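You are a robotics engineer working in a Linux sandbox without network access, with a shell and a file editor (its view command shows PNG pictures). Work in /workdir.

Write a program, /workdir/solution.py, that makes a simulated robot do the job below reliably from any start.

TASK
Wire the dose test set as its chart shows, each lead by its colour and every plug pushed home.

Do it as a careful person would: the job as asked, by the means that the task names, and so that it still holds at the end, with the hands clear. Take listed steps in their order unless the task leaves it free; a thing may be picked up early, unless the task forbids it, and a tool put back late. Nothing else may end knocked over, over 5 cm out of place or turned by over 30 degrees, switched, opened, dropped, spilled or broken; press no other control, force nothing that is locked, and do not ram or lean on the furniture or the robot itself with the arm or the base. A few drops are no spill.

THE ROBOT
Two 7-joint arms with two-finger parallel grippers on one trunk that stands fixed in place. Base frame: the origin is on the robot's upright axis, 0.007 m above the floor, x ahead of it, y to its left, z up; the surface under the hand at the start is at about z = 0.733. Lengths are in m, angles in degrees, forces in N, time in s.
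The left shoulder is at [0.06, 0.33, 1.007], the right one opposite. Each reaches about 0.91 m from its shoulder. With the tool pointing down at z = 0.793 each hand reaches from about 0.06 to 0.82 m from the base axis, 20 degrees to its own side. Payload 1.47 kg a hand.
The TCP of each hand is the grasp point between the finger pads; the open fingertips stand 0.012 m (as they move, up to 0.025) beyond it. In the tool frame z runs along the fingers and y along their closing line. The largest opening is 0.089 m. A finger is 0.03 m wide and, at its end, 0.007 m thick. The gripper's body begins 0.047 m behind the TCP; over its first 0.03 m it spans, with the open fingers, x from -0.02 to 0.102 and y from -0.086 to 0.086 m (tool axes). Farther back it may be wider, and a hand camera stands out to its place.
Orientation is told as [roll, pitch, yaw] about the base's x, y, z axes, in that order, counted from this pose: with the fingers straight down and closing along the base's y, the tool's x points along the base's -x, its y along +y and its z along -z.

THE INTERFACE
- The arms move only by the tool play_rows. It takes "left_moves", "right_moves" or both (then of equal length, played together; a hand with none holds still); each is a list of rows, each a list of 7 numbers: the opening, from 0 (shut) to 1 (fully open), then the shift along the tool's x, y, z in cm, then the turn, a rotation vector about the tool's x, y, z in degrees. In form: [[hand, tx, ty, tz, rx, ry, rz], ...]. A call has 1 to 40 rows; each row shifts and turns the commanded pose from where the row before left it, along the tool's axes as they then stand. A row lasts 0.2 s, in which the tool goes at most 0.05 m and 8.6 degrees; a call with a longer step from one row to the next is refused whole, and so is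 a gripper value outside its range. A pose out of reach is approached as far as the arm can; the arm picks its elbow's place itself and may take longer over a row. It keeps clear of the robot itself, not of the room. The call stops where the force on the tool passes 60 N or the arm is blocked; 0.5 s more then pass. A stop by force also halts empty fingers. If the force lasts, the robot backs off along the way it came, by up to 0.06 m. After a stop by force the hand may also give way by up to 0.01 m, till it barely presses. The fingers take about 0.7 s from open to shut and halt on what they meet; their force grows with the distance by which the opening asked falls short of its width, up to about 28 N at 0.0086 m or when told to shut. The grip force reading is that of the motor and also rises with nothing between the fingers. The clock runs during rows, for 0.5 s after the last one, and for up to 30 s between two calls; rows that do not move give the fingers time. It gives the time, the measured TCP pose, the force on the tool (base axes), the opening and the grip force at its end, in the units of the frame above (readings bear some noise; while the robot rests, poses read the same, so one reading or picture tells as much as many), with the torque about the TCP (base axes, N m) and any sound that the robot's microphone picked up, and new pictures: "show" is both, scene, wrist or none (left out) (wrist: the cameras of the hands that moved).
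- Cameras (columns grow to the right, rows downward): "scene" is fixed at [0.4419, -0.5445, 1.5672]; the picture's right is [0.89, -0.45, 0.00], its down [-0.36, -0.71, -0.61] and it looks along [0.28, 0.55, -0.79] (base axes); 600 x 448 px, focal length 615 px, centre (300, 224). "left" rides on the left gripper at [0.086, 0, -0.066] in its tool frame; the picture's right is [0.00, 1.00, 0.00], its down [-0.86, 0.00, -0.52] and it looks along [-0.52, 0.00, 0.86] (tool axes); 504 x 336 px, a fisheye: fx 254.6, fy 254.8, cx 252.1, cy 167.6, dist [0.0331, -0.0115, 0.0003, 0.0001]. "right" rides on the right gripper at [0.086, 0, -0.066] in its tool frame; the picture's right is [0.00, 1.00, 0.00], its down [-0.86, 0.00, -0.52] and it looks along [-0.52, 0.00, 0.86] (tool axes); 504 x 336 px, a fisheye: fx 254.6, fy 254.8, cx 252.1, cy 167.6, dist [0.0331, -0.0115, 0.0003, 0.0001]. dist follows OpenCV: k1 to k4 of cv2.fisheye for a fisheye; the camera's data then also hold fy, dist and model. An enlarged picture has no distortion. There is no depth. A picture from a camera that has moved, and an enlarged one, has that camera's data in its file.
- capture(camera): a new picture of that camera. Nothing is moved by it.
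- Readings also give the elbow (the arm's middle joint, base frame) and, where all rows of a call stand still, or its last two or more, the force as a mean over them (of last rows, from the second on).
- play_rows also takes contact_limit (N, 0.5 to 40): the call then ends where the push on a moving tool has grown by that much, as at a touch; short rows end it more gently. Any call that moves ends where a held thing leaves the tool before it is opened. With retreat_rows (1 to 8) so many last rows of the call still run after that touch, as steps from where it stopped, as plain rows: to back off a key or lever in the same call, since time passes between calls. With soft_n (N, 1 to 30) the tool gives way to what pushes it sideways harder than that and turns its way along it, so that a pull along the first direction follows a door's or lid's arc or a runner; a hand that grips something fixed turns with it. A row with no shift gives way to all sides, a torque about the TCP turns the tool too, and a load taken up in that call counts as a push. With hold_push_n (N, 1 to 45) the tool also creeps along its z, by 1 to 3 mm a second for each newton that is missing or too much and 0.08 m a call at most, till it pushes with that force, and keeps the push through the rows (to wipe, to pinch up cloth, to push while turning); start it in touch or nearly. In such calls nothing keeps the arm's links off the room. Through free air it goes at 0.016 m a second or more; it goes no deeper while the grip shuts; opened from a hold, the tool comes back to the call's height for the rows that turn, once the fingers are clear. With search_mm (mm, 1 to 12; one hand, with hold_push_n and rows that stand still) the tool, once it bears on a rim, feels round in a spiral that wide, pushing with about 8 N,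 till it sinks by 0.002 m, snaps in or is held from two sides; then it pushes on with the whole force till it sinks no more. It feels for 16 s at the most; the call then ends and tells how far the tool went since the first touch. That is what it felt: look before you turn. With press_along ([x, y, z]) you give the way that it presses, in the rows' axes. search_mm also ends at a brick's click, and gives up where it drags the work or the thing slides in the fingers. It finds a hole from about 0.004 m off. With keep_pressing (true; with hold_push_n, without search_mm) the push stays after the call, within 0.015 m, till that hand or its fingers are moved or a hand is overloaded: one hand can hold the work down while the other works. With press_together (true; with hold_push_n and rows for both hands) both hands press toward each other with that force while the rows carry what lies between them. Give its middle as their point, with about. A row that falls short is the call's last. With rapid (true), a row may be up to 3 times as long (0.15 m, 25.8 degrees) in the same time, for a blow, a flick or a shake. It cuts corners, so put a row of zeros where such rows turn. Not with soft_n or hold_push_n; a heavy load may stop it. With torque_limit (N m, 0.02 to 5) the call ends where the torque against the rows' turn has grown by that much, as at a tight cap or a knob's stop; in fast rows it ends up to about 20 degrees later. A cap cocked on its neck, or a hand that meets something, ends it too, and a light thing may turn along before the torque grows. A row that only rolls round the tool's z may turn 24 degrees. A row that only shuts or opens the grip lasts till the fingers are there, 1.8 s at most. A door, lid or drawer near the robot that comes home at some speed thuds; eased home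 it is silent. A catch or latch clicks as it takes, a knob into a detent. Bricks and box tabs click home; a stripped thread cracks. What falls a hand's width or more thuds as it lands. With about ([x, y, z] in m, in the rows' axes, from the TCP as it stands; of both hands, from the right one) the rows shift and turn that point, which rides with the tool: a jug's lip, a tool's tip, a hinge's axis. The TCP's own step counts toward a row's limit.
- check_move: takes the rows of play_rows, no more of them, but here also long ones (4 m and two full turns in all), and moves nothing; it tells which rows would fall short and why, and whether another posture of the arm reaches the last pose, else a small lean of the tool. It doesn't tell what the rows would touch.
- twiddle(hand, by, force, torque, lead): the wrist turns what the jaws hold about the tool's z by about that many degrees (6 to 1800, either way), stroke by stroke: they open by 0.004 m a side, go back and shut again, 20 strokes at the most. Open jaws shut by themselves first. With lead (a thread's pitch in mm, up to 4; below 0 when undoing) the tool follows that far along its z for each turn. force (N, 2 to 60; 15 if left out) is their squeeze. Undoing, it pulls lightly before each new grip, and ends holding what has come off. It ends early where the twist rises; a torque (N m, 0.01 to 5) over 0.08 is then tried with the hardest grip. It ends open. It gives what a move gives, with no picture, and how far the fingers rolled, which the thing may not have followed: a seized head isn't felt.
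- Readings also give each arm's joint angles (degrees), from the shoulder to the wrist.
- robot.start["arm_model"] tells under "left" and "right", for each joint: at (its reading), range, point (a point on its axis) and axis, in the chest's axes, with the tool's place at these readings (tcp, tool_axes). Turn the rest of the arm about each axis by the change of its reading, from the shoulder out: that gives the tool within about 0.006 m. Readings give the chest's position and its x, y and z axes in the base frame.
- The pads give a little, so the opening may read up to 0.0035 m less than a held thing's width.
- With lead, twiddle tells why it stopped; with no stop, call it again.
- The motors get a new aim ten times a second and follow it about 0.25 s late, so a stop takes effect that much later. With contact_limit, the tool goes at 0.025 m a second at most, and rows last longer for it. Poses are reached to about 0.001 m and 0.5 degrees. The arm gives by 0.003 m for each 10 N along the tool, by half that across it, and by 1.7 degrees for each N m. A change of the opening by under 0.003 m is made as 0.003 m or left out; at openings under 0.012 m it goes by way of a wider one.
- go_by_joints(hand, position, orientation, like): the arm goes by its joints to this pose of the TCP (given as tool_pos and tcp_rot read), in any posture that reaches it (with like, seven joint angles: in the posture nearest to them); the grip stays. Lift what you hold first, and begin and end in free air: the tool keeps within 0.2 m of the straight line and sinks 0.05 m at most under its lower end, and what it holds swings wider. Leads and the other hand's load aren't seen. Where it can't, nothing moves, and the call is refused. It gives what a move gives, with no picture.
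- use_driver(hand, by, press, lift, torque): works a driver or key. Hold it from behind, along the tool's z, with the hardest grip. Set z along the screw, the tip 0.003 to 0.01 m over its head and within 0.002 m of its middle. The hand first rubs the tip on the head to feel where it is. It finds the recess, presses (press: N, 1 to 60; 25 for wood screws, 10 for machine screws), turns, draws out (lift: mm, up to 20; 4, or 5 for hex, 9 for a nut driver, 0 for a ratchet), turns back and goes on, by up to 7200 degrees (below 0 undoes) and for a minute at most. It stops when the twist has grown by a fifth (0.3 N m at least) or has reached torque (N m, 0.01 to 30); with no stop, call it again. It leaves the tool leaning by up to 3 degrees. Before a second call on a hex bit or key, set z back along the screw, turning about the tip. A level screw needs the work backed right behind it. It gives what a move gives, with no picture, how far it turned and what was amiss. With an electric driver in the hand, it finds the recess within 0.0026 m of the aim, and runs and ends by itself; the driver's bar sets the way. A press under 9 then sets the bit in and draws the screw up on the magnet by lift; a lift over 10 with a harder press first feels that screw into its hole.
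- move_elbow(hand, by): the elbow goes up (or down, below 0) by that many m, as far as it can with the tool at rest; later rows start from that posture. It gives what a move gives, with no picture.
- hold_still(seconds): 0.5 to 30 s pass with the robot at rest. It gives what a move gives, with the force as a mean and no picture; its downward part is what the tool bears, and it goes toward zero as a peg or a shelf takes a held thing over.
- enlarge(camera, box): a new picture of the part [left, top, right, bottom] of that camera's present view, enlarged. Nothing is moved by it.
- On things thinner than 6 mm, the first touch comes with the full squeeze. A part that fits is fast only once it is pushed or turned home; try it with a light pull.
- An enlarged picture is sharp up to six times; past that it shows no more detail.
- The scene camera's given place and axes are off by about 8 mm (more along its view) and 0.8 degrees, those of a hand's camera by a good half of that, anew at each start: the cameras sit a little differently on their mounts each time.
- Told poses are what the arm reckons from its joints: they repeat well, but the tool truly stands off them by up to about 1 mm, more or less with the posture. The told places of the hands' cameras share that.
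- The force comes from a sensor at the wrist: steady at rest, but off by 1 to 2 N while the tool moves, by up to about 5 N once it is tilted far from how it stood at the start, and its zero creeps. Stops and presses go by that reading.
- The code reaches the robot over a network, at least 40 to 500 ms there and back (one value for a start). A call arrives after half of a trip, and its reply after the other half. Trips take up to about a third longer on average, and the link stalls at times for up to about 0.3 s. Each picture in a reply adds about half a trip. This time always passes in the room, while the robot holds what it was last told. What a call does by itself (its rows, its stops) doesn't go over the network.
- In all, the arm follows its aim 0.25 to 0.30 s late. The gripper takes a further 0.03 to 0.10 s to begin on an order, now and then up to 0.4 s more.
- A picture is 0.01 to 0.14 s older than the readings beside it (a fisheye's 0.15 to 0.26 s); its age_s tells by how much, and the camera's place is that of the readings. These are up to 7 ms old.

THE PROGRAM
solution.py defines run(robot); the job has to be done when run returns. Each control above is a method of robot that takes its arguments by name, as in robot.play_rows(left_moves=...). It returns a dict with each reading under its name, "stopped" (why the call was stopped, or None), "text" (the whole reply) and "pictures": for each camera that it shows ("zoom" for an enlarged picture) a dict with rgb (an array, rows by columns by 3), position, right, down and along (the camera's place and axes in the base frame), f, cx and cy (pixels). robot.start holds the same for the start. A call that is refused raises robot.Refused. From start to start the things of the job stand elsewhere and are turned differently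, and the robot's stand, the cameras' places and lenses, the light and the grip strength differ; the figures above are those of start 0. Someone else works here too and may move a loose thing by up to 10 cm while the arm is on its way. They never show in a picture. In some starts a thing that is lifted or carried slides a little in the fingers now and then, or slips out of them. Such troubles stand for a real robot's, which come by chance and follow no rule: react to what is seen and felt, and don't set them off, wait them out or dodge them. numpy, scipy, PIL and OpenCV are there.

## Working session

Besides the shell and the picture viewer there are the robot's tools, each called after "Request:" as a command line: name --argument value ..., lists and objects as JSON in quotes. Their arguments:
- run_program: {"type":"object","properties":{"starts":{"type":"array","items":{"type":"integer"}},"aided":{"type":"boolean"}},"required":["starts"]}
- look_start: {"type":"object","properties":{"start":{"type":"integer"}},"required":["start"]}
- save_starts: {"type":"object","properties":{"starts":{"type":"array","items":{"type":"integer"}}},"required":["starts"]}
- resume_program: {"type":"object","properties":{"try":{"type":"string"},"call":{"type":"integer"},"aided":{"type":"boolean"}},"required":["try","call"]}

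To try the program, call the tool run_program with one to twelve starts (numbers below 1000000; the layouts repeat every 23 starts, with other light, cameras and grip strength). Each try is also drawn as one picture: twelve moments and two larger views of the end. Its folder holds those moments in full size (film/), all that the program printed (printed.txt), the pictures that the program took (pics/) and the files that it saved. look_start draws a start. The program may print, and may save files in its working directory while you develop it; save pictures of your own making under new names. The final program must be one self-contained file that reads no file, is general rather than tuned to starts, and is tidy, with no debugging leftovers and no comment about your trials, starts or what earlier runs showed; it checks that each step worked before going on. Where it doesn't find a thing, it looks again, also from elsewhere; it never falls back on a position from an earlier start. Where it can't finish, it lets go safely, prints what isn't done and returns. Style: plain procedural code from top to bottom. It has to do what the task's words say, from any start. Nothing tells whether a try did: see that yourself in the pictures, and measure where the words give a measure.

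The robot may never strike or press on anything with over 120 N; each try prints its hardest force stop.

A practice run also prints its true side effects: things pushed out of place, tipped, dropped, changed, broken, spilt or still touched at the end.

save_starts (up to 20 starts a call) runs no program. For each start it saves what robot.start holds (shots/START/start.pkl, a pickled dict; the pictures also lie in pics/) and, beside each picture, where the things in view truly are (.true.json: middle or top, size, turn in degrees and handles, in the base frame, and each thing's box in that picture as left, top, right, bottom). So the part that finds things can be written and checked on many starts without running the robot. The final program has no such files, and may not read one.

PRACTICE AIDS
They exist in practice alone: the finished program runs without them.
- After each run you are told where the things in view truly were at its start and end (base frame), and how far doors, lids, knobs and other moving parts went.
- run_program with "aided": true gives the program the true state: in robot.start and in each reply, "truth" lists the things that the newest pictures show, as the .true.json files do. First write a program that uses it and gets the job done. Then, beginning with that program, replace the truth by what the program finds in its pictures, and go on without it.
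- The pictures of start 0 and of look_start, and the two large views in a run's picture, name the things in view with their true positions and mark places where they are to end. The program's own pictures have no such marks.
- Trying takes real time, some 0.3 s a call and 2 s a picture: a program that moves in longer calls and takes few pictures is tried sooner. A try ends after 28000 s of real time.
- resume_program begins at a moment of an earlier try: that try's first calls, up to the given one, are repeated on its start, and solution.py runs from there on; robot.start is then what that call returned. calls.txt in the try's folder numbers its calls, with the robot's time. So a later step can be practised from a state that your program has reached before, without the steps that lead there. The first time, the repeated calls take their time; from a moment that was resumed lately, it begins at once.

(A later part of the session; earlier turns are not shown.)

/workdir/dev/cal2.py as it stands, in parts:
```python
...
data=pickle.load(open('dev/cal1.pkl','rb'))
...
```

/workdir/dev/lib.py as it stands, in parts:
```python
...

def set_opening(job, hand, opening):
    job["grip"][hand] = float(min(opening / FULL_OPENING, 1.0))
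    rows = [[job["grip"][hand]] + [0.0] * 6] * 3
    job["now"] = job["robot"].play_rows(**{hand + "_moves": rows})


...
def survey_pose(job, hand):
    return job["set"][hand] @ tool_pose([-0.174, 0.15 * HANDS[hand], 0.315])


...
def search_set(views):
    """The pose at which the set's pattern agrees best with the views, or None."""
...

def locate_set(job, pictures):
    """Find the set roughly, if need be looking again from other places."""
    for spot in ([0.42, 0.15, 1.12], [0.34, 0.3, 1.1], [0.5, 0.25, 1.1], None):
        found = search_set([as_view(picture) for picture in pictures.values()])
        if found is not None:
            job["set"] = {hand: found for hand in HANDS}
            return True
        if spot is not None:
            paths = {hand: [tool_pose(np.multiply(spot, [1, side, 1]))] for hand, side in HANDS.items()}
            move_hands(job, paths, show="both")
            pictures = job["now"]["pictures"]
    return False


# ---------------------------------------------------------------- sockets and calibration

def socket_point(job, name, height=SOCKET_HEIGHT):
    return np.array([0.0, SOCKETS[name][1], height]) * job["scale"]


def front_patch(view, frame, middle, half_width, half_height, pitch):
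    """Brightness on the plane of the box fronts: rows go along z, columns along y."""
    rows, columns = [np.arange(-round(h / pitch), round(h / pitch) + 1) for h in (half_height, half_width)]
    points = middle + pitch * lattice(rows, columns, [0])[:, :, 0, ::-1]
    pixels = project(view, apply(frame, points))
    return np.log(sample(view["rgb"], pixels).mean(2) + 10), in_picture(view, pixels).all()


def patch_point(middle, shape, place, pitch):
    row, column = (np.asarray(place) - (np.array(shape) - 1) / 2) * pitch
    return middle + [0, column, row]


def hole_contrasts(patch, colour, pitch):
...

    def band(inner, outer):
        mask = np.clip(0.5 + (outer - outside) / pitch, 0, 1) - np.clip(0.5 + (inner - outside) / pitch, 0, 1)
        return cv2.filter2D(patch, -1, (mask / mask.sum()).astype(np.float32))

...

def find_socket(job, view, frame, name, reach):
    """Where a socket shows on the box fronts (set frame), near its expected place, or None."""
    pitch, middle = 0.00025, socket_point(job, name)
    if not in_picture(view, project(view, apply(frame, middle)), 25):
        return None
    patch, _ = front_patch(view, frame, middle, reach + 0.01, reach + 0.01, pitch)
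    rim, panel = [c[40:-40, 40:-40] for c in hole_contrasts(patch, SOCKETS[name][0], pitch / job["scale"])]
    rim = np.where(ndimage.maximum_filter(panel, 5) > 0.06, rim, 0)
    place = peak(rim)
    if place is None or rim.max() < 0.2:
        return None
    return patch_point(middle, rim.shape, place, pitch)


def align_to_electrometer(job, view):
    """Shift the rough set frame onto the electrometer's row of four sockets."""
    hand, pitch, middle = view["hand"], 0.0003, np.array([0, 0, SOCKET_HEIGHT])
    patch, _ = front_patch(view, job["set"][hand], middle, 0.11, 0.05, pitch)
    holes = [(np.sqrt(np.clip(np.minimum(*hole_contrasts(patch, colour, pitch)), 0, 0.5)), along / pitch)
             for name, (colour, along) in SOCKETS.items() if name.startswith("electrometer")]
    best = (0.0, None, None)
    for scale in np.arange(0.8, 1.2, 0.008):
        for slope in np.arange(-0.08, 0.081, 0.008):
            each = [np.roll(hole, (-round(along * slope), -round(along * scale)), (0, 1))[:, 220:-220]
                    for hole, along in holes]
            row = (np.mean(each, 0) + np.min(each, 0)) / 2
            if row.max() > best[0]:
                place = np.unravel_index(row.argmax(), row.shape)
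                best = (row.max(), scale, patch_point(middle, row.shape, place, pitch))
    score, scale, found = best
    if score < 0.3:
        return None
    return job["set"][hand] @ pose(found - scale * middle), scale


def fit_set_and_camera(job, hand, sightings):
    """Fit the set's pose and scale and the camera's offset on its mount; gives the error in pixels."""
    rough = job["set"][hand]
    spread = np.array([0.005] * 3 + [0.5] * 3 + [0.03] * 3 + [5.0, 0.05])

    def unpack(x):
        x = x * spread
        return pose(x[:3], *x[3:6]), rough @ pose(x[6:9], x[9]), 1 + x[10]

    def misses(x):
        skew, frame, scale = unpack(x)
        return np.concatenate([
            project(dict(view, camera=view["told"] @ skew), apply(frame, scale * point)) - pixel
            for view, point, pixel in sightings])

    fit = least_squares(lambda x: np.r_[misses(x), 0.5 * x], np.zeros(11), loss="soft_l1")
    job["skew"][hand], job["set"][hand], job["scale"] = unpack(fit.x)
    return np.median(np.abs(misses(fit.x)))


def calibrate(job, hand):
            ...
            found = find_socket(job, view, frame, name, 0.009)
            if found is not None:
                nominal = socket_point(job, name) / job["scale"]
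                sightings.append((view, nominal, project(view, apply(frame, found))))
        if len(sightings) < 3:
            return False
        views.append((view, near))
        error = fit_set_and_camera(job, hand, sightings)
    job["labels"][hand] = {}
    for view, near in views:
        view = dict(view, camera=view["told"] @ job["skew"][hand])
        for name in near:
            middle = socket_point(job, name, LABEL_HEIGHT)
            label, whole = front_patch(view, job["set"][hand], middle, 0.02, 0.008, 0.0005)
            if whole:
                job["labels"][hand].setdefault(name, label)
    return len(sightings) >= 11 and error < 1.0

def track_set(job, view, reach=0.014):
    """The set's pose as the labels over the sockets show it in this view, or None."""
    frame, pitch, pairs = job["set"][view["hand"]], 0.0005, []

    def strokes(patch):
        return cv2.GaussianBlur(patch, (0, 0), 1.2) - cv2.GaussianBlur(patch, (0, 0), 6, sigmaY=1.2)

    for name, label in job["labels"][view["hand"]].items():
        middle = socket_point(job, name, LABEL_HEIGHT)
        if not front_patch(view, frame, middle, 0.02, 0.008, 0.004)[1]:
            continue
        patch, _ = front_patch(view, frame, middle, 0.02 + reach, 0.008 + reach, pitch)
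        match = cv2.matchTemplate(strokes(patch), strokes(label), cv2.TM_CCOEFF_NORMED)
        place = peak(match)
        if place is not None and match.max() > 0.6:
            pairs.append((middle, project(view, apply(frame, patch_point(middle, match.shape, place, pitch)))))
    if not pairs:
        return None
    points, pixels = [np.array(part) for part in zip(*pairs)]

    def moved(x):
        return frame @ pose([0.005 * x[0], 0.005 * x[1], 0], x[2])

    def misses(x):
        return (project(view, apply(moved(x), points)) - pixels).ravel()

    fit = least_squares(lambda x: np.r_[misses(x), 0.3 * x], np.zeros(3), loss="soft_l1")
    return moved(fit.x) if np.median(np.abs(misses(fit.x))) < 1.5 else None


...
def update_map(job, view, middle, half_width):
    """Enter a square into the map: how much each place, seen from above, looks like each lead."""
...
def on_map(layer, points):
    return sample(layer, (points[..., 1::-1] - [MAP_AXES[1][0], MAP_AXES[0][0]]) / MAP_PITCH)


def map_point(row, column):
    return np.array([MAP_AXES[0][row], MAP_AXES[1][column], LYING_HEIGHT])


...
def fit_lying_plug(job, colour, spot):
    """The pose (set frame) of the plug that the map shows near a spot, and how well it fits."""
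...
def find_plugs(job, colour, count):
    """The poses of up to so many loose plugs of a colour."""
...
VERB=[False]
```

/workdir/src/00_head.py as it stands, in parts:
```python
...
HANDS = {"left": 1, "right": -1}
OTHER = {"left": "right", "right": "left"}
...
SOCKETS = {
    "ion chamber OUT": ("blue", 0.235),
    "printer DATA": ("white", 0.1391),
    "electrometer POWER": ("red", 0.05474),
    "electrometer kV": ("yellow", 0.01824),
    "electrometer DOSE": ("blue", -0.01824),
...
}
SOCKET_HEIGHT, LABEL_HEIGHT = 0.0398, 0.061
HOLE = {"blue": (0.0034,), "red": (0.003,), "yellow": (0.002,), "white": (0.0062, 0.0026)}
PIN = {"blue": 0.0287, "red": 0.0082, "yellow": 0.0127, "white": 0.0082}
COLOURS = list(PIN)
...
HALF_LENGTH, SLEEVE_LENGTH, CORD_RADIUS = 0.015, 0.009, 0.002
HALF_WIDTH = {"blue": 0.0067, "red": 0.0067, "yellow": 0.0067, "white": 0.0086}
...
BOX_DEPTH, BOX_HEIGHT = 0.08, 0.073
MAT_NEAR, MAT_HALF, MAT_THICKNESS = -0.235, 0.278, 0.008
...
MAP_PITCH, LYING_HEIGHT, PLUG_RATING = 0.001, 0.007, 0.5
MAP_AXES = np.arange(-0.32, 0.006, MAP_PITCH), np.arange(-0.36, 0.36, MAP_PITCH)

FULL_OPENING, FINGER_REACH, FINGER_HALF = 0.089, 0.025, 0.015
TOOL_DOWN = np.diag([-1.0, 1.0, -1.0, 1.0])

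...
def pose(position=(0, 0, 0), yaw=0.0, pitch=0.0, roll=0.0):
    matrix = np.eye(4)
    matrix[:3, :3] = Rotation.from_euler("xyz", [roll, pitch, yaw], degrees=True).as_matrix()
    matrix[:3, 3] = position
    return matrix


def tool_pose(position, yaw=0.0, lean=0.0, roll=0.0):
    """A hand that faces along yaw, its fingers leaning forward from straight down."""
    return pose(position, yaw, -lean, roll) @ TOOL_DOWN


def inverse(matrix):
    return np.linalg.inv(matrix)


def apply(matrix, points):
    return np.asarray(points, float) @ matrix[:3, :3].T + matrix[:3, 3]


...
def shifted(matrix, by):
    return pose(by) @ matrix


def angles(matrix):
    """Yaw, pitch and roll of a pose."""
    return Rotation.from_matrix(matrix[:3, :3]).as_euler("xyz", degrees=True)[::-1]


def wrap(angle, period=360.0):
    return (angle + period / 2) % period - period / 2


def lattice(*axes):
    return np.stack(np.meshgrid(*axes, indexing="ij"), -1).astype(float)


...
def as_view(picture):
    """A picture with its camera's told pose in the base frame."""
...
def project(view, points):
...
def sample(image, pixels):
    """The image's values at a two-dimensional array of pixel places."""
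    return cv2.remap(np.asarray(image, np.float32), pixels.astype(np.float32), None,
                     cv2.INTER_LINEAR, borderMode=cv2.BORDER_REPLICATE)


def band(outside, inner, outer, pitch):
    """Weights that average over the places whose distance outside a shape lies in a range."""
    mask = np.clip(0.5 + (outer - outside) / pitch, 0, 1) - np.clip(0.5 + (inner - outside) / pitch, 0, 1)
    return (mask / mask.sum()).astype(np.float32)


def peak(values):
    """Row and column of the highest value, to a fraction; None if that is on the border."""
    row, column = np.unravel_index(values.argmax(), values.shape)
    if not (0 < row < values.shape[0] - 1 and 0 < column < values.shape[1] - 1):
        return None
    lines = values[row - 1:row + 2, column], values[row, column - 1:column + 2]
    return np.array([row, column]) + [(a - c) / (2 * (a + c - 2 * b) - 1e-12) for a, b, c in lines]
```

```bash
cd /workdir && cat > src/10_move.py <<'E'


# ---------------------------------------------------------------- moving and looking

def hand_pose(job, hand):
    roll, pitch, yaw = job["now"][hand + "_tcp_rot"]
    return pose(job["now"][hand + "_tool_pos"], yaw, pitch, roll) @ TOOL_DOWN


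def hand_force(job, hand):
    return np.array(job["now"][hand + "_contact_force"])


def heading(hand, tool):
    """Which way a hand faces, counted the way round that its wrist can turn."""
    middle = 135 * HANDS[hand]
    return middle + wrap(np.degrees(np.arctan2(-tool[1, 0], -tool[0, 0])) - middle)


def stretch(hand, tool):
    """The share of its reach that an arm needs for a pose; over 1 if it can't take the pose."""
    if not -25 < HANDS[hand] * heading(hand, tool) < 290:
        return np.inf
    x, y, z = apply(inverse(tool), np.multiply(SHOULDER, [1, HANDS[hand], 1]))
    return np.hypot(np.hypot(x, y) - WRIST_OFFSET, z + WRIST_BEHIND) / WRIST_REACH


def rows_between(start, goal, grip, step):
    shift = goal[:3, 3] - start[:3, 3]
    turn = Rotation.from_matrix(start[:3, :3].T @ goal[:3, :3]).as_rotvec(degrees=True)
    count = int(np.ceil(max(np.linalg.norm(shift) / step, np.linalg.norm(turn) / 8.0, 1)))
    axes, rows = start[:3, :3], []
    for _ in range(count):
        rows.append([grip, *(100 * shift @ axes / count).tolist(), *(turn / count).tolist()])
        axes = axes @ Rotation.from_rotvec(turn / count, degrees=True).as_matrix()
    return rows


def rows_along(job, hand, path, step):
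    poses = [job["aim"][hand]]
    for goal in path:
        turn = heading(hand, goal) - heading(hand, poses[-1])
        if abs(turn) > 120:
            halfway = pose(yaw=turn / 2) @ poses[-1]
            halfway[:3, 3] = (poses[-1] + goal)[:3, 3] / 2
            poses.append(halfway)
        poses.append(goal)
    return [row for a, b in zip(poses, poses[1:]) for row in rows_between(a, b, job["grip"][hand], step)]


def still_rows(job, hand, count):
    return [[job["grip"][hand]] + [0.0] * 6] * count


def play(job, **arguments):
    job["now"] = job["robot"].play_rows(**arguments)
    job["snapped"] |= "snap" in str(job["now"].get("heard"))
    return not job["now"]["stopped"]


def move_hands(job, paths, step=0.04, **options):
    """Move each hand through its list of poses; False if the move was stopped or fell short."""
    rows = {hand: rows_along(job, hand, path, step) for hand, path in paths.items()}
    length = max(len(own) for own in rows.values()) + 1
    rows = {hand + "_moves": own + still_rows(job, hand, length - len(own)) for hand, own in rows.items()}
    arrived = all(play(job, **{key: own[first:first + 40] for key, own in rows.items()}, **options)
                  for first in range(0, length, 40))
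    for hand, path in paths.items():
        reached = hand_pose(job, hand)
        miss = inverse(reached) @ path[-1]
        short = np.linalg.norm(miss[:3, 3]) > 0.005 or np.abs(angles(miss)).max() > 2.5
        job["aim"][hand] = reached if short or job["now"]["stopped"] else path[-1]
        arrived &= not short
        if short and not job["now"]["stopped"]: dbg("SHORT", hand, miss[:3, 3] * 1000, angles(miss))
    return arrived


def move(job, hand, *path, **options):
    """Move a hand through poses that are given in the set frame."""
    return move_hands(job, {hand: [job["set"] @ goal for goal in path]}, **options)


def nudge(job, hand, by, **options):
    return move(job, hand, shifted(inverse(job["set"]) @ job["aim"][hand], by), **options)


def tool_in_set(job, hand):
    return inverse(job["set"]) @ hand_pose(job, hand)


def settle(job, hand, point, goal):
    """Bring a point that rides with the tool onto its goal (set frame), by the measured pose."""
    for _ in range(2):
        miss = goal - apply(tool_in_set(job, hand), point)
        if np.linalg.norm(miss) > 0.0007:
            nudge(job, hand, np.clip(miss, -0.004, 0.004))


def set_opening(job, hand, opening, wait=True):
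    job["grip"][hand] = float(min(opening / FULL_OPENING, 1.0))
    if wait:
        play(job, **{hand + "_moves": still_rows(job, hand, 3)})


def look(job, hand, points):
    """An enlarged picture of points of the set frame, with its camera's calibrated pose."""
    tool = hand_pose(job, hand)
    lens = dict(job["lens"][hand], camera=tool @ job["mount"][hand] @ job["skew"][hand])
    height, width = lens["rgb"].shape[:2]
    pixels = project(lens, apply(job["set"], np.reshape(points, (-1, 3))))
    middle = (pixels.min(0) + pixels.max(0)) / 2
    half = int(np.clip(np.ptp(pixels, axis=0).max() / 2, 42, height / 2))
    column, row = np.clip(middle, half, [width - half, height - half]).astype(int).tolist()
    reply = job["robot"].enlarge(camera=hand, box=[column - half, row - half, column + half, row + half])
    view = as_view(reply["pictures"]["zoom"])
    return dict(view, camera=view["told"] @ job["skew"][hand], hand=hand, mount=inverse(tool) @ view["told"])


def rest_pose(job, hand):
    side = HANDS[hand]
    return tool_pose([0.36, side * max(0.4, side * job["set"][1, 3] + 0.42), 1.06], 30 * side)


def travel(job, hand, goal):
    """Take an empty hand to a pose high over the set, and the other one out of its way."""
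    path = [job["set"] @ goal]
    rise = job["set"][2, 3] + SAFE_HEIGHT - job["aim"][hand][2, 3]
    if rise > 0.02:
        path.insert(0, shifted(job["aim"][hand], [0, 0, rise]))
    move_hands(job, {hand: path, OTHER[hand]: [rest_pose(job, OTHER[hand])]})
    return job["aim"][hand] is path[-1] or move_hands(job, {hand: path[-1:]})
E
python3 - <<'E'
p='/workdir/src/30_cal.py'; s=open(p).read()
a=s.index("def locate_set"); b=s.index("# ---------------------------------------------------------------- sockets")
s=s[:a]+'''def locate_set(job):
    """Find the set roughly, if need be looking again from other places."""
    for spot in ([0.42, 0.18, 1.08], [0.34, 0.3, 1.12], [0.5, 0.15, 1.14]):
        paths = {hand: [tool_pose(np.multiply(spot, [1, side, 1]))] for hand, side in HANDS.items()}
        move_hands(job, paths, show="both")
        found = search_set([as_view(picture) for picture in job["now"]["pictures"].values()])
        if found is not None:
            job["set"] = found
            return True
    return False


'''+s[b:]
a=s.index("    def band(inner, outer):"); b=s.index("def find_socket")
s=s[:a]+'''    hole, rim, panel = [cv2.filter2D(patch, -1, band(outside, *span, pitch))
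                        for span in ((-0.0016, 0), (0, 0.0008), (0.0013, 0.0025))]
    return rim - hole, panel - hole


'''+s[b:]
s=s.replace('''    hand, pitch, middle = view["hand"], 0.0003, np.array([0, 0, SOCKET_HEIGHT])
    patch, _ = front_patch(view, job["set"][hand], middle''','''    pitch, middle = 0.0003, np.array([0, 0, SOCKET_HEIGHT])
    patch, _ = front_patch(view, job["set"], middle''').replace('return job["set"][hand] @ pose(found - scale * middle), scale','return job["set"] @ pose(found - scale * middle), scale')
a=s.index("def fit_set_and_camera"); b=s.index("def track_set")
s=s[:a]+'''def find_fingertip(view, side):
    """The pixel of the middle of an open finger's dark end, or None."""
    pitch = 0.0002
    back, out = np.moveaxis(pitch * lattice(np.arange(-30, 31), np.arange(-40, 41)), -1, 0)
    outside = np.max([-back, 0.9 * (out - 0.003 - 0.55 * back), 0.9 * (-out - 0.003 - 0.45 * back)], 0)
    points = lattice(0.021 + pitch * np.arange(-90, 91), side * (0.05 + pitch * np.arange(-100, 101)), [0.105])
    pixels = project(dict(view, camera=np.eye(4)), points[:, :, 0, [1, 0, 2]])
    patch = np.log(np.minimum(sample(view["rgb"], pixels).max(2), 90) + 10)
    contrast = cv2.filter2D(patch, -1, band(outside, 0, 0.001, pitch) - band(outside, -0.001, 0, pitch))
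    place = peak(contrast)
    if place is None or contrast.max() < 0.35:
        return None
    return sample(pixels, place[None, None, ::-1])[0, 0]


def fit_set_and_cameras(job, sockets, tips):
    """Fit the set's pose and scale and the cameras' offsets on their mounts; gives the error in pixels."""
    rough = job["set"]
    spread = np.array(([0.005] * 3 + [0.5] * 3) * 2 + [0.03] * 3 + [5.0, 0.05])

    def unpack(x):
        x = x * spread
        skew = {"left": pose(x[:3], *x[3:6]), "right": pose(x[6:9], *x[9:12])}
        return skew, rough @ pose(x[12:15], x[15]), 1 + x[16]

    def misses(x):
        skew, frame, scale = unpack(x)
        on_set = [project(dict(view, camera=view["told"] @ skew[view["hand"]]), apply(frame, scale * point)) - pixel
                  for view, point, pixel in sockets]
        on_hand = [project(dict(view, camera=job["mount"][view["hand"]] @ skew[view["hand"]]), point) - pixel
                   for view, point, pixel in tips]
        return np.concatenate(on_set + on_hand)

    fit = least_squares(lambda x: np.r_[misses(x), 0.4 * x], np.zeros(17), loss="soft_l1")
    job["skew"], job["set"], job["scale"] = unpack(fit.x)
    return np.median(np.abs(misses(fit.x)))


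def face_boxes(job, hand, target, distance, lean, yaw=0.0):
    """Point a hand's camera at a place on the box fronts."""
    stance = tool_pose([0, 0, 0], yaw, lean)
    return travel(job, hand, shifted(stance, target - apply(stance @ job["mount"][hand], [0, 0, distance])))


def calibrate(job):
    """See the sockets and the fingertips from several sides, and keep the look of the labels."""
    views, sockets, tips = [], [], []
    for hand, side in HANDS.items():
        for along, distance, lean, yaw in ((0, 0.25, 30, 0), (0.03, 0.19, 20, -15),
                                           (0.185, 0.2, 35, 0), (0.17, 0.2, 15, 40)):
            target = np.array([0, side * along, 0.048])
            face_boxes(job, hand, target, distance, lean, side * yaw)
            fingers = apply(tool_in_set(job, hand), [[0, -0.068, 0], [0, 0.068, 0]])
            view = look(job, hand, [target + [0, 0.1, -0.03], target + [0, -0.1, -0.03], *fingers])
            if along == 0:
                aligned = align_to_electrometer(job, view)
                if aligned is None:
                    return False
                job["set"], job["scale"] = aligned
            near = [name for name in SOCKETS if abs(SOCKETS[name][1] - target[1]) < 0.09]
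            for name in near:
                found = find_socket(job, view, name, 0.009)
                if found is not None:
                    nominal = socket_point(job, name) / job["scale"]
                    sockets.append((view, nominal, project(view, apply(job["set"], found))))
            ends = [(np.multiply(FINGERTIP, [1, way, 1]), find_fingertip(view, way)) for way in (1, -1)]
            tips += [(view, point, pixel) for point, pixel in ends if pixel is not None]
            views.append((view, near))
            job["mount"][hand][:3, 3] = np.mean([v["mount"][:3, 3] for v, _ in views if v["hand"] == hand], 0)
            if len(sockets) < 3:
                return False
            error = fit_set_and_cameras(job, sockets, tips)
    job["labels"] = {}
    for view, near in views:
        view = dict(view, camera=view["told"] @ job["skew"][view["hand"]])
        for name in near:
            label, whole = front_patch(view, job["set"], socket_point(job, name, LABEL_HEIGHT), 0.02, 0.008, 0.0005)
            if whole:
                job["labels"].setdefault(name, label)
    dbg("calibrated", len(sockets), len(tips), len(job["labels"]), error, job["set"][:3, 3] * 1000, angles(job["set"])[0], job["scale"], job=job)
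    return len(sockets) >= 16 and error < 1.5


'''+s[b:]
s=s.replace("def find_socket(job, view, frame, name, reach):","def find_socket(job, view, name, reach):").replace("    pitch, middle = 0.00025, socket_point(job, name)\n",'    frame, pitch, middle = job["set"], 0.00025, socket_point(job, name)\n')
s=s.replace('job["set"][view["hand"]]','job["set"]').replace('job["labels"][view["hand"]]','job["labels"]')
open(p,'w').write(s)
p='/workdir/src/00_head.py'; s=open(p).read()
s=s.replace('''FULL_OPENING, FINGER_REACH, FINGER_HALF = 0.089, 0.025, 0.015
''','''SHOULDER, WRIST_REACH, WRIST_BEHIND, WRIST_OFFSET = (0.06, 0.33, 1.007), 0.64, 0.247, 0.076
FULL_OPENING, FINGER_REACH, FINGER_HALF, FINGER_THICKNESS = 0.089, 0.025, 0.015, 0.007
FINGERTIP, SAFE_HEIGHT = (0.0141, 0.0499, 0.012), 0.14
# The hand's outline from a fingertip backward: half size in x, y beyond the pad, z (tool axes).
HAND_OUTLINE = [(0.015, 0, 0.025), (0.015, 0.007, 0.025), (0.015, 0.012, 0.016), (0.015, 0.018, -0.012),
                (0.008, 0.034, -0.028), (0.008, 0.051, -0.044), (0.02, 0.045, -0.047), (0.02, 0.053, -0.07),
                (0.04, 0.045, -0.1)]
''')
open(p,'w').write(s)
E
cat > src/50_grasp.py <<'E'


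# ---------------------------------------------------------------- choosing a grasp

def obstacle_heights(job):
    """A map of how high the leads stand: cords are thin, plugs are thick."""
    disc = cv2.getStructuringElement(cv2.MORPH_ELLIPSE, (10, 10))
    bulk = cv2.morphologyEx(job["map"], cv2.MORPH_OPEN, disc).max(-1)
    return 0.0045 * job["map"].max(-1) ** 2 + 0.009 * bulk ** 2


def hand_points(opening):
    outline = np.array(HAND_OUTLINE) + [0, opening / 2, 0]
    outline = np.r_[outline, (outline[1:] + outline[:-1]) / 2]
    camera = lattice([0.069, 0.103], [-0.017, 0.017], [-0.083, -0.049]).reshape(-1, 3)
    return np.concatenate([outline * [x, y, 1] for x in (1, -1) for y in (1, -1)] + [camera])


def hits_set(job, points):
    """Whether any point (set frame) comes near the boxes or a plug that is already in."""
    x, y, z = points.T / job["scale"]
    hit = (np.abs(y) < MAT_HALF) & (x > -0.003) & (z < BOX_HEIGHT + np.where(x > 0.012, 0.018, 0.004))
    for name in job["filled"]:
        hit |= (x > -0.05) & (np.abs(y - SOCKETS[name][1]) < 0.013) & (z < SOCKET_HEIGHT + 0.011)
    return hit.any()


def grip_pose(lean, roll, opening, height):
    """A hand with its fingers just behind a plug's face and their lowest corner at a height (plug frame)."""
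    tool = pose(roll=roll) @ tool_pose([0, 0, 0], 0, lean)
    outer = opening / 2 + FINGER_THICKNESS
    corners = apply(tool, lattice([-FINGER_HALF, FINGER_HALF], [-outer, outer], [FINGER_REACH]).reshape(-1, 3))
    rise = height - corners[:, 2].min()
    return shifted(tool, [HALF_LENGTH - 0.004 - corners[:, 0].max(), -rise * np.tan(np.radians(roll)), rise])


def seat_pose(job, name):
    return pose(socket_point(job, name) - [HALF_LENGTH * job["scale"], 0, 0])


def plan_grasp(job, heights, thing, half_width, leans, goal):
    """The cheapest way to take a lying plug or cord to its goal: cost, hand, tool pose and opening."""
    plans = []
    strip = lattice(np.arange(-0.022, 0.014, 0.001), np.arange(-0.025, 0.0255, 0.001), [0])[:, :, 0]
    around = on_map(heights, apply(thing, strip)) * (np.abs(strip[..., 1]) > half_width + 0.002)
    choices = lattice(leans, [0, 7, -7, 13, -13], [0.004, 0.002], [0.001, 0.0045]).reshape(-1, 4)
    for lean, roll, gap, clearance in choices:
        opening = 2 * (half_width + gap)
        grip = grip_pose(lean, roll, opening, clearance - thing[2, 3])
        edge = apply(grip, lattice(np.linspace(FINGER_HALF, -FINGER_HALF, 16), [0], [FINGER_REACH])[:, 0, 0])
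        top = min(1.4 * half_width, 0.0095) - thing[2, 3]
        hold = np.clip((top - edge[:, 2]) / min(half_width, 0.0056), 0, 1).mean()
        tool = thing @ grip
        if hold < 0.2 or hits_set(job, apply(tool, hand_points(opening))):
            continue
        sole = thing[2, 3] + np.interp(strip[..., 0], edge[:, 0], edge[:, 2])
        sole = sole + strip[..., 1] * np.tan(np.radians(roll))
        under = np.abs(strip[..., 1]) < opening / 2 + FINGER_THICKNESS + 0.0005
        crowding = np.sum(np.maximum(around - sole, 0) ** 2 * under) / 0.0005
        cost = crowding + 0.3 / hold + abs(lean - leans[0]) / 50 + abs(roll) / 30 + 0.3 * (gap < 0.003)
        for hand in HANDS:
            here, there = [stretch(hand, job["set"] @ place @ grip) for place in (thing, goal)]
            if here < 1:
                turn = abs(heading(hand, tool) - heading(hand, goal @ grip))
                strain = 8 * max(min(max(here, there), 1) - 0.93, 0) + 3 * (there > 1) + 2 * (turn > 200)
                plans.append({"cost": cost + strain + turn / 400 + 0.3 * here, "hand": hand, "tool": tool,
                              "opening": opening, "reaches": there <= 1})
                plans[-1]["info"] = dbg_info(lean, roll, gap * 1000, clearance * 1000, hold, crowding, here, there)
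    return min(plans, key=lambda plan: plan["cost"], default={"cost": np.inf})


def free_spot(job, heights, near, yaw):
    """A pose for a plug on a clear part of the mat, not far from a place."""
    spots = lattice(np.arange(-0.19, -0.085, 0.005), np.arange(-0.2, 0.201, 0.005), [LYING_HEIGHT])[:, :, 0]
    crowding = on_map(cv2.GaussianBlur(heights, (0, 0), 0.014 / MAP_PITCH), spots)
    cost = 100 * crowding + np.linalg.norm(spots - near, axis=-1)
    return pose(spots[np.unravel_index(cost.argmin(), cost.shape)], yaw)


# ---------------------------------------------------------------- taking and laying down

def survey(job):
    """Look over the mat with both hands and draw the map anew; False if the set isn't where it was."""
    for hand in HANDS:
        set_opening(job, hand, FULL_OPENING, wait=False)
    move_hands(job, {hand: [job["set"] @ tool_pose([-0.174, 0.15 * side, 0.315])] for hand, side in HANDS.items()})
    views = [look(job, hand, lattice([-0.3, 0.07], [-0.05 * side, 0.35 * side], [0])) for hand, side in HANDS.items()]
    dbg("survey", views=views, job=job)
    if not track_set(job, views):
        return None
    job["map"] = np.zeros((len(MAP_AXES[0]), len(MAP_AXES[1]), len(COLOURS)), np.float32)
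    for view in views:
        update_map(job, view, [-0.16, 0.18 * HANDS[view["hand"]]], 0.185)
    return views


def look_closely(job, hand, thing):
    """Renew the map around a lying thing from right above it."""
    yaw = HANDS[hand] * np.clip(HANDS[hand] * heading(hand, thing @ TOOL_DOWN), -15, 280)
    for lean in (0, 10, 20, 30):
        stance = pose([*thing[:2, 3], 0], yaw) @ tool_pose([0.025 - 0.0015 * lean, 0, SAFE_HEIGHT], 0, lean)
        if stretch(hand, job["set"] @ stance) < 0.97:
            break
    travel(job, hand, stance)
    view = look(job, hand, apply(thing, lattice([-0.06, 0.06], [-0.06, 0.06], [0])))
    dbg("close", view=view, thing=thing, job=job)
    update_map(job, view, thing[:2, 3], 0.06)


def let_go(job, hand):
    """Open the fingers a little and draw them up and back."""
    set_opening(job, hand, job["now"][hand + "_opening"] + 0.009)
    start = inverse(job["set"]) @ job["aim"][hand]
    clear = shifted(start, -0.025 * start[:3, 2])
    move(job, hand, clear, shifted(clear, [-0.02, 0, max(SAFE_HEIGHT - clear[2, 3], 0)]), step=0.02)


def close_on(job, plan, width):
    """Lower the fingers round a thing and shut them; False, with the hand clear again, if that fails."""
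    hand, tool, tip = plan["hand"], plan["tool"], [0, 0, FINGER_REACH]
    up = np.cross(tool[:3, 1], np.cross([0, 0, 1], tool[:3, 1]))
    above = shifted(tool, 0.018 * up)
    set_opening(job, hand, plan["opening"], wait=False)
    if move(job, hand, shifted(above, [0, 0, max(SAFE_HEIGHT - 0.015 - above[2, 3], 0)])):
        if move(job, hand, above, contact_limit=8):
            settle(job, hand, tip, apply(above, tip))
            if not nudge(job, hand, -0.018 * up, step=0.003, contact_limit=4):
                nudge(job, hand, 0.0012 * up)
    early = (tool_in_set(job, hand) - tool)[2, 3]
    if early < 0.0045:
        set_opening(job, hand, 0)
    opening = job["now"][hand + "_opening"]
    dbg("closed", early * 1000, opening * 1000, width * 1000, hand_force(job, hand))
    if early < 0.0045 and -0.0025 < opening - width < 0.0018:
        return True
    let_go(job, hand)
    return False


def carry(job, hand, held, goal):
    """Lift a held plug over the other leads and bring it above a goal; False if it is lost or caught."""
    width, start = job["now"][hand + "_opening"], inverse(job["set"]) @ job["aim"][hand] @ held
    lifted = shifted(start, [0, 0, max(0.03 - start[2, 3], 0)])
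    path = [lifted] + [shifted(end, [min(-0.07 - end[0, 3], 0), 0, CARRY_HEIGHT - end[2, 3]]) for end in (start, goal)]
    arrived = move(job, hand, *[plug @ inverse(held) for plug in path], contact_limit=10)
    dbg("carried", arrived, job["now"]["stopped"], job["now"][hand + "_opening"], hand_force(job, hand))
    return arrived and job["now"][hand + "_opening"] > width - 0.003


def lay_down(job, hand, held, spot):
    """Put a held plug on the mat, at the spot if it gets there, and let go."""
    if spot is not None:
        carry(job, hand, held, spot)
    plug = tool_in_set(job, hand) @ held
    if not nudge(job, hand, [0, 0, LYING_HEIGHT + 0.001 - plug[2, 3]], contact_limit=4):
        nudge(job, hand, [0, 0, 0.0015])
    let_go(job, hand)


def tug(job, colour, plug):
    """Draw a plug that the fingers can't get at to a free place by its cord."""
    layer, heights = job["map"][..., COLOURS.index(colour)], obstacle_heights(job)
    cord = np.array([map_point(*place) for place in np.argwhere((layer > 0.7) & (heights < 0.006))]).reshape(-1, 3)
    tail, plans = apply(plug, [-0.04, 0, 0]), []
    for point in cord[np.argsort(np.linalg.norm(cord - tail, axis=1))[:600:20]]:
        piece = cord[np.linalg.norm(cord - point, axis=1) < 0.009]
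        way = np.linalg.svd(piece - piece.mean(0), full_matrices=False)[2][0]
        for turn in (0, 180):
            thing = pose(piece.mean(0), np.degrees(np.arctan2(way[1], way[0])) + turn)
            plan = plan_grasp(job, heights, thing, CORD_RADIUS, (0, 6), thing)
            plans.append((plan["cost"] + 30 * np.linalg.norm(point - tail), plan))
    cost, plan = min(plans, key=lambda entry: entry[0], default=(np.inf, None))
    dbg("tug", colour, cost, plan and plan.get("info"))
    if cost == np.inf or not close_on(job, plan, 2 * CORD_RADIUS):
        return False
    hand = plan["hand"]
    held = inverse(tool_in_set(job, hand)) @ plug
    nudge(job, hand, [0, 0, 0.01] - 0.025 * plug[:3, 0] * [plug[0, 0] > 0, 1, 0], contact_limit=8)
    spot = free_spot(job, heights, apply(plug, [-0.03, 0, 0]), angles(plug)[0])
    move(job, hand, shifted(spot, [0, 0, 0.02]) @ inverse(held), contact_limit=8)
    lay_down(job, hand, held, None)
    return True
E
cat > src/60_plug.py <<'E'


# ---------------------------------------------------------------- plugging in

def press(job, hand, force, rows, **options):
    """Push toward the boxes with a force."""
    way = (job["set"][:3, 0] @ hand_pose(job, hand)[:3, :3]).tolist()
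    play(job, **{hand + "_moves": still_rows(job, hand, rows)}, hold_push_n=force, press_along=way, **options)
    job["aim"][hand] = hand_pose(job, hand)


def push_home(job, hand, held, seat, pin):
    """Feel the pin into its socket and push ever harder until it snaps; gives the gap that is left."""
    def gap():
        return (seat - tool_in_set(job, hand) @ held)[0, 3]

    def say(what): dbg(what, (tool_in_set(job, hand) @ held - seat)[:3, 3] * 1000, angles(tool_in_set(job, hand) @ held), hand_force(job, hand) @ job["set"][:3, :3], job["now"].get("heard"), (job["now"]["stopped"] or "")[28:70], held=held)  # dbg

    job["snapped"] = False
    say("aligned")  # dbg
    nudge(job, hand, [gap() + 0.004, 0, 0], step=0.002, contact_limit=3)
    say("contact")  # dbg
    if not job["snapped"] and gap() > pin - 0.004:
        press(job, hand, 9, 5, search_mm=3)
        say("search")  # dbg
    for force in (10, 14, 18, 22, 25):
        if job["snapped"] or gap() < -0.005:
            break
        press(job, hand, force, 8, soft_n=2)
        say("push %d" % force)  # dbg
    press(job, hand, 1.5, 5, soft_n=2)
    say("eased")  # dbg
    return gap()


def plug_in(job, hand, held, name):
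    """Line a held plug up with its socket and push it home; the fingers stay shut."""
    colour, seat = SOCKETS[name][0], seat_pose(job, name)
    pin = PIN[colour] * job["scale"]
    waiting = shifted(seat, [-pin - 0.012, 0, -0.01])
    if not move(job, hand, shifted(waiting, [0, 0, 0.04]) @ inverse(held), waiting @ inverse(held), contact_limit=8):
        return False
    view = look(job, hand, [apply(waiting, [-0.03, 0, -0.008]), socket_point(job, name, LABEL_HEIGHT)])
    socket = find_socket(job, view, name, 0.004)
    dbg("inhand", name, None if socket is None else (socket - socket_point(job, name)) * 1000, view=view, held=held, name=name, job=job)
    if socket is not None:
        seat = shifted(seat, socket - socket_point(job, name))
    before, point = shifted(seat, [-pin - 0.004, 0, 0]), [HALF_LENGTH + pin, 0, 0]
    move(job, hand, before @ inverse(held), step=0.005)
    settle(job, hand, apply(held, point), apply(before, point))
    left = push_home(job, hand, held, seat, pin)
    if job["snapped"] or left < 0.002:
        return True
    nudge(job, hand, [-pin - 0.01, 0, 0], step=0.004, soft_n=2)
    return False
E
cat > src/90_main.py <<'E'


# ---------------------------------------------------------------- the job

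def loose_plugs(job):
    """The plugs that lie about, by the socket that each is to go into."""
    plugs = {}
    for colour in COLOURS:
        names = [name for name in SOCKETS if SOCKETS[name][0] == colour and name not in job["filled"]]
        found = sorted(find_plugs(job, colour, len(names)) if names else [], key=lambda plug: -plug[1, 3])
        if len(found) < len(names) and found and found[0][1, 3] < 0:
            names.reverse()
        plugs.update(zip(names, found))
    return plugs


def plan_plug(job, name, plug):
    half_width = HALF_WIDTH[SOCKETS[name][0]] * job["scale"]
    return plan_grasp(job, obstacle_heights(job), plug, half_width, (14, 5, 22, 30), seat_pose(job, name))


def wire_one(job, name, plug, plan):
    """Take a plug and put it into its socket; where that can't be done yet, lay it out better."""
    colour = SOCKETS[name][0]
    look_closely(job, plan.get("hand", "left" if plug[1, 0] > 0 else "right"), plug)
    plug, rating = fit_lying_plug(job, colour, plug[:3, 3])
    plan = plan_plug(job, name, plug)
    dbg("plug", name, rating, plug[:2, 3] * 1000, angles(plug)[0], plan["cost"], plan.get("hand"), plan.get("info"), plug=plug, name=name, job=job)
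    if rating < PLUG_RATING:
        return False
    if plan["cost"] > BLOCKED:
        tug(job, colour, plug)
        return False
    hand = plan["hand"]
    if not close_on(job, plan, 2 * HALF_WIDTH[colour] * job["scale"]):
        return False
    tool = tool_in_set(job, hand)
    held = inverse(tool) @ plug
    held = pose(held[:3, 3] * [1, 0, 1], 0, np.degrees(np.arctan2(-held[2, 0], held[0, 0])))
    if plan["reaches"] and carry(job, hand, held, seat_pose(job, name)) and plug_in(job, hand, held, name):
        let_go(job, hand)
        view = look(job, hand, apply(seat_pose(job, name), [[-0.04, 0, 0], [0.015, 0, 0.03]]))
        dbg("seated", name, job["snapped"], view=view, name=name, job=job)
        job["filled"].add(name)
        return True
    near = [-0.12, 0.6 * SOCKETS[name][1], 0]
    lay_down(job, hand, held, free_spot(job, obstacle_heights(job), near, 0))
    return False


def run(robot):
    job = {"robot": robot, "now": robot.start, "scale": 1.0, "filled": set(), "snapped": False}
    job["aim"] = {hand: hand_pose(job, hand) for hand in HANDS}
    job["grip"] = {hand: 1.0 for hand in HANDS}
    job["lens"] = {hand: as_view(robot.start["pictures"][hand]) for hand in HANDS}
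    job["mount"] = {hand: inverse(job["aim"][hand]) @ job["lens"][hand]["told"] for hand in HANDS}
    job["skew"] = {hand: np.eye(4) for hand in HANDS}
    failures = dict.fromkeys(SOCKETS, 0)
    if locate_set(job) and calibrate(job):
        for _ in range(13):
            if not survey(job) or len(job["filled"]) == len(SOCKETS):
                break
            plugs = loose_plugs(job)
            plans = {name: plan_plug(job, name, plug) for name, plug in plugs.items()}
            dbg("plans", {name.split()[-1] if "elec" in name else name[:3]: round(float(plan["cost"]), 1) for name, plan in plans.items()}, plugs=plugs, job=job)
            if not plans:
                break
            name = min(plans, key=lambda n: min(plans[n]["cost"], 20) + 0.15 * ORDER.index(n) + failures[n])
            failures[name] += not wire_one(job, name, plugs[name], plans[name])
    print("not done:", [name for name in SOCKETS if name not in job["filled"]], sum(failures.values()))
E
python3 - <<'E'
p='/workdir/src/30_cal.py'; s=open(p).read()
a=s.index("def track_set")
s=s[:a]+'''def track_set(job, views):
    """Follow a small shift of the set by the labels over its sockets; False if they aren't found."""
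    frame, pitch, reach, sightings = job["set"], 0.0005, 0.014, []

    def strokes(patch):
        return cv2.GaussianBlur(patch, (0, 0), 1.2) - cv2.GaussianBlur(patch, (0, 0), 6, sigmaY=1.2)

    for view in views:
        for name, label in job["labels"].items():
            middle = socket_point(job, name, LABEL_HEIGHT)
            if not front_patch(view, frame, middle, 0.02, 0.008, 0.004)[1]:
                continue
            patch, _ = front_patch(view, frame, middle, 0.02 + reach, 0.008 + reach, pitch)
            match = cv2.matchTemplate(strokes(patch), strokes(label), cv2.TM_CCOEFF_NORMED)
            place = peak(match)
            if place is not None and match.max() > 0.6:
                found = patch_point(middle, match.shape, place, pitch)
                sightings.append((view, middle, project(view, apply(frame, found))))
    if len(sightings) < 4:
        return False

    def moved(x):
        return frame @ pose([0.005 * x[0], 0.005 * x[1], 0], x[2])

    def misses(x):
        return np.concatenate([project(view, apply(moved(x), point)) - pixel for view, point, pixel in sightings])

    fit = least_squares(misses, np.zeros(3), loss="soft_l1")
    dbg("track", len(sightings), fit.x * [5, 5, 1], np.median(np.abs(fit.fun)))
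    if np.median(np.abs(fit.fun)) > 2:
        return False
    if np.abs(fit.x).max() > 0.4:
        job["set"] = moved(fit.x)
    return True
'''
open(p,'w').write(s)
p='/workdir/src/00_head.py'; s=open(p).read()
s=s.replace("SOCKET_HEIGHT, LABEL_HEIGHT",'''ORDER = ["electrometer DOSE", "electrometer POWER", "electrometer PRINT", "electrometer kV",
         "printer DATA", "kV sensor OUT", "ion chamber OUT", "battery OUT"]
SOCKET_HEIGHT, LABEL_HEIGHT''',1)
s=s.replace("FINGERTIP, SAFE_HEIGHT = (0.0141, 0.0499, 0.012), 0.14\n","FINGERTIP = (0.0141, 0.0499, 0.012)\nSAFE_HEIGHT, CARRY_HEIGHT, BLOCKED = 0.14, 0.07, 6.0\n")
open(p,'w').write(s)
E
cat > dev/debug_tail.py <<'E'


# ---- development wrapper
import pickle as _pickle, time as _time, traceback as _tb
_run = run
class _Spy:
    def __init__(self, robot):
        self._r = robot; self.start = robot.start; self.Refused = robot.Refused; self.log = [("start", {}, _slim(robot.start))]
    def __getattr__(self, name):
        def call(**kw):
            r = getattr(self._r, name)(**kw)
            self.log.append((name, kw, _slim(r)))
            return r
        return call
def _slim(r):
    return {k: v for k, v in r.items() if k != "pictures"}
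def run(robot):
    global SPY
    SPY = spy = _Spy(robot); t = _time.time(); c = _time.process_time()
    np.set_printoptions(precision=1, suppress=True, linewidth=200)
    try:
        _run(spy)
    except Exception:
        TXT.append(_tb.format_exc()); raise
    finally:
        _pickle.dump((spy.log, DBG), open("log.pkl", "wb"))
        open("debug.txt", "w").write("\n".join(TXT) + "\nreal %.0f cpu %.0f\n" % (_time.time() - t, _time.process_time() - c))
DBG, TXT = [], []
def dbg_info(*a):
    return " ".join("%.3g" % x for x in a)
def dbg(*a, **data):
    n = len(SPY.log) - 1
    TXT.append("[%d] " % n + " ".join(str(round(float(x), 3)) if isinstance(x, (float, np.floating)) else str(x) for x in a))
    if data:
        DBG.append((n, a[0], _pickle.loads(_pickle.dumps({k: ({q: w for q, w in v.items() if q not in ("robot", "lens", "now", "map")} if k == "job" else v) for k, v in data.items()}))))
E
cat > dev/mk.sh <<'E'
cd /workdir
cat src/*.py > dev/lib.py; printf '\n\ndef dbg(*a,**k):\n    if VERB[0]: print("   dbg",*a)\nVERB=[False]\ndef dbg_info(*a):\n    return " ".join("%%.3g" %% x for x in a)\n' >> dev/lib.py
cat src/*.py dev/debug_tail.py > solution.py
python3 -m pyflakes solution.py 2>/dev/null; python3 -m py_compile solution.py
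E
sh dev/mk.sh
cat > dev/t_plan.py <<'E'
from t_map import *
VERB[0]=False
for s in range(12):
    log,D=pickle.load(open(f'runs/007_start{s}/log.pkl','rb'))
    (sk,fr,sc),m=cal2.fit(cal2.data[s],np.array([14.1,49.9,12])/1000,wt=3)
    job=dict(scale=sc,set=fr,filled=set(),map=np.zeros((len(MAP_AXES[0]),len(MAP_AXES[1]),4),np.float32))
    for n,tag,d in D:
        v=d['view'];v['camera']=v['told']@sk[v['hand']]
        update_map(job,v,[-0.16,0.18*HANDS[v['hand']]],0.185)
    pl=loose_plugs(job); t=time.time()
    P={n:plan_plug(job,n,p) for n,p in pl.items()}
    print(s,'%.1fs'%(time.time()-t),[round(float(P[n]['cost']),1) for n in ORDER])
    if s in(0,11):
        for n in ORDER: print('   ',n,pl[n][:2,3]*1000,angles(pl[n])[:1],P[n].get('hand'),P[n].get('info'))
E
python3 dev/t_plan.py
```

```text
0 0.3s [1.2, 0.8, 2.0, 0.7, 0.8, 1.0, 0.7, 0.8]
    electrometer DOSE [ -62.5 -219.3] [-90.] right 5 7 4 1 0.874 0 0.768 0.905
    electrometer POWER [-110.   218.7] [87.] left 14 0 4 1 0.757 0 0.706 0.817
    electrometer PRINT [-143.2 -190.6] [-83.] right 22 -7 4 1 0.305 0.221 0.769 0.813
    electrometer kV [-210.6  168.8] [43.] left 14 0 4 1 0.757 0 0.53 0.849
    printer DATA [-157.   222.5] [73.] left 14 0 4 1 0.757 0 0.612 0.752
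    kV sensor OUT [-171. -188.] [-47.] right 14 0 4 1 0.757 0.27 0.601 0.801
    ion chamber OUT [-72.7 165.5] [24.5] left 14 0 4 1 0.757 0 0.684 0.701
    battery OUT [-109.5 -219.3] [-90.] right 14 0 4 1 0.757 0 0.759 0.778
1 0.3s [1.4, 0.9, 0.7, 1.1, 0.9, 0.8, 1.3, 0.8]
2 0.4s [inf, 1.0, 0.7, 0.9, 0.8, 0.8, inf, 0.8]
3 0.4s [inf, 0.9, 0.8, 0.8, 0.8, 2.0, 1.7, 0.8]
4 0.4s [0.9, 1.2, 1.4, 1.5, 0.8, 1.0, inf, 0.8]
5 0.4s [1.1, 0.9, 7.0, 0.9, 0.8, 2.3, 1.0, 0.8]
6 0.4s [inf, 0.7, 1.0, 0.9, 0.8, 0.8, 1.3, 1.0]
7 0.4s [inf, 0.9, 1.0, 0.9, 0.8, 0.7, inf, 1.2]
8 0.4s [0.7, 0.8, 0.8, 1.6, 1.7, 0.9, 0.8, 0.8]
9 0.4s [1.3, 0.8, 0.8, 2.2, 1.8, 0.8, 1.1, 0.9]
10 0.4s [inf, 0.9, 0.8, 0.8, 0.8, 0.9, 1.4, 0.8]
11 0.4s [2.2, 0.9, 1.4, 0.8, 0.8, 1.0, 1.3, 1.2]
    electrometer DOSE [ -59.5 -178.1] [-83.] right 22 7 4 1 0.296 0 0.961 0.972
    electrometer POWER [-85.8 189.7] [112.5] left 14 0 4 1 0.711 0 0.788 0.779
    electrometer PRINT [-143.2 -184.2] [-38.5] right 22 0 4 1 0.507 0 0.766 0.966
    electrometer kV [-188.5  205.3] [88.5] left 14 0 4 1 0.711 0 0.583 0.797
    printer DATA [-152.  175.] [80.] left 14 0 4 1 0.757 0 0.632 0.75
    kV sensor OUT [-191.  -203.3] [-91.5] right 14 0 4 1 0.711 0 0.801 0.947
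    ion chamber OUT [-57.  204.7] [88.5] left 5 -7 4 1 0.827 0.0734 0.729 0.805
    battery OUT [-111.7 -174.2] [-114.] right 5 0 4 1 0.999 0 0.911 0.952
```

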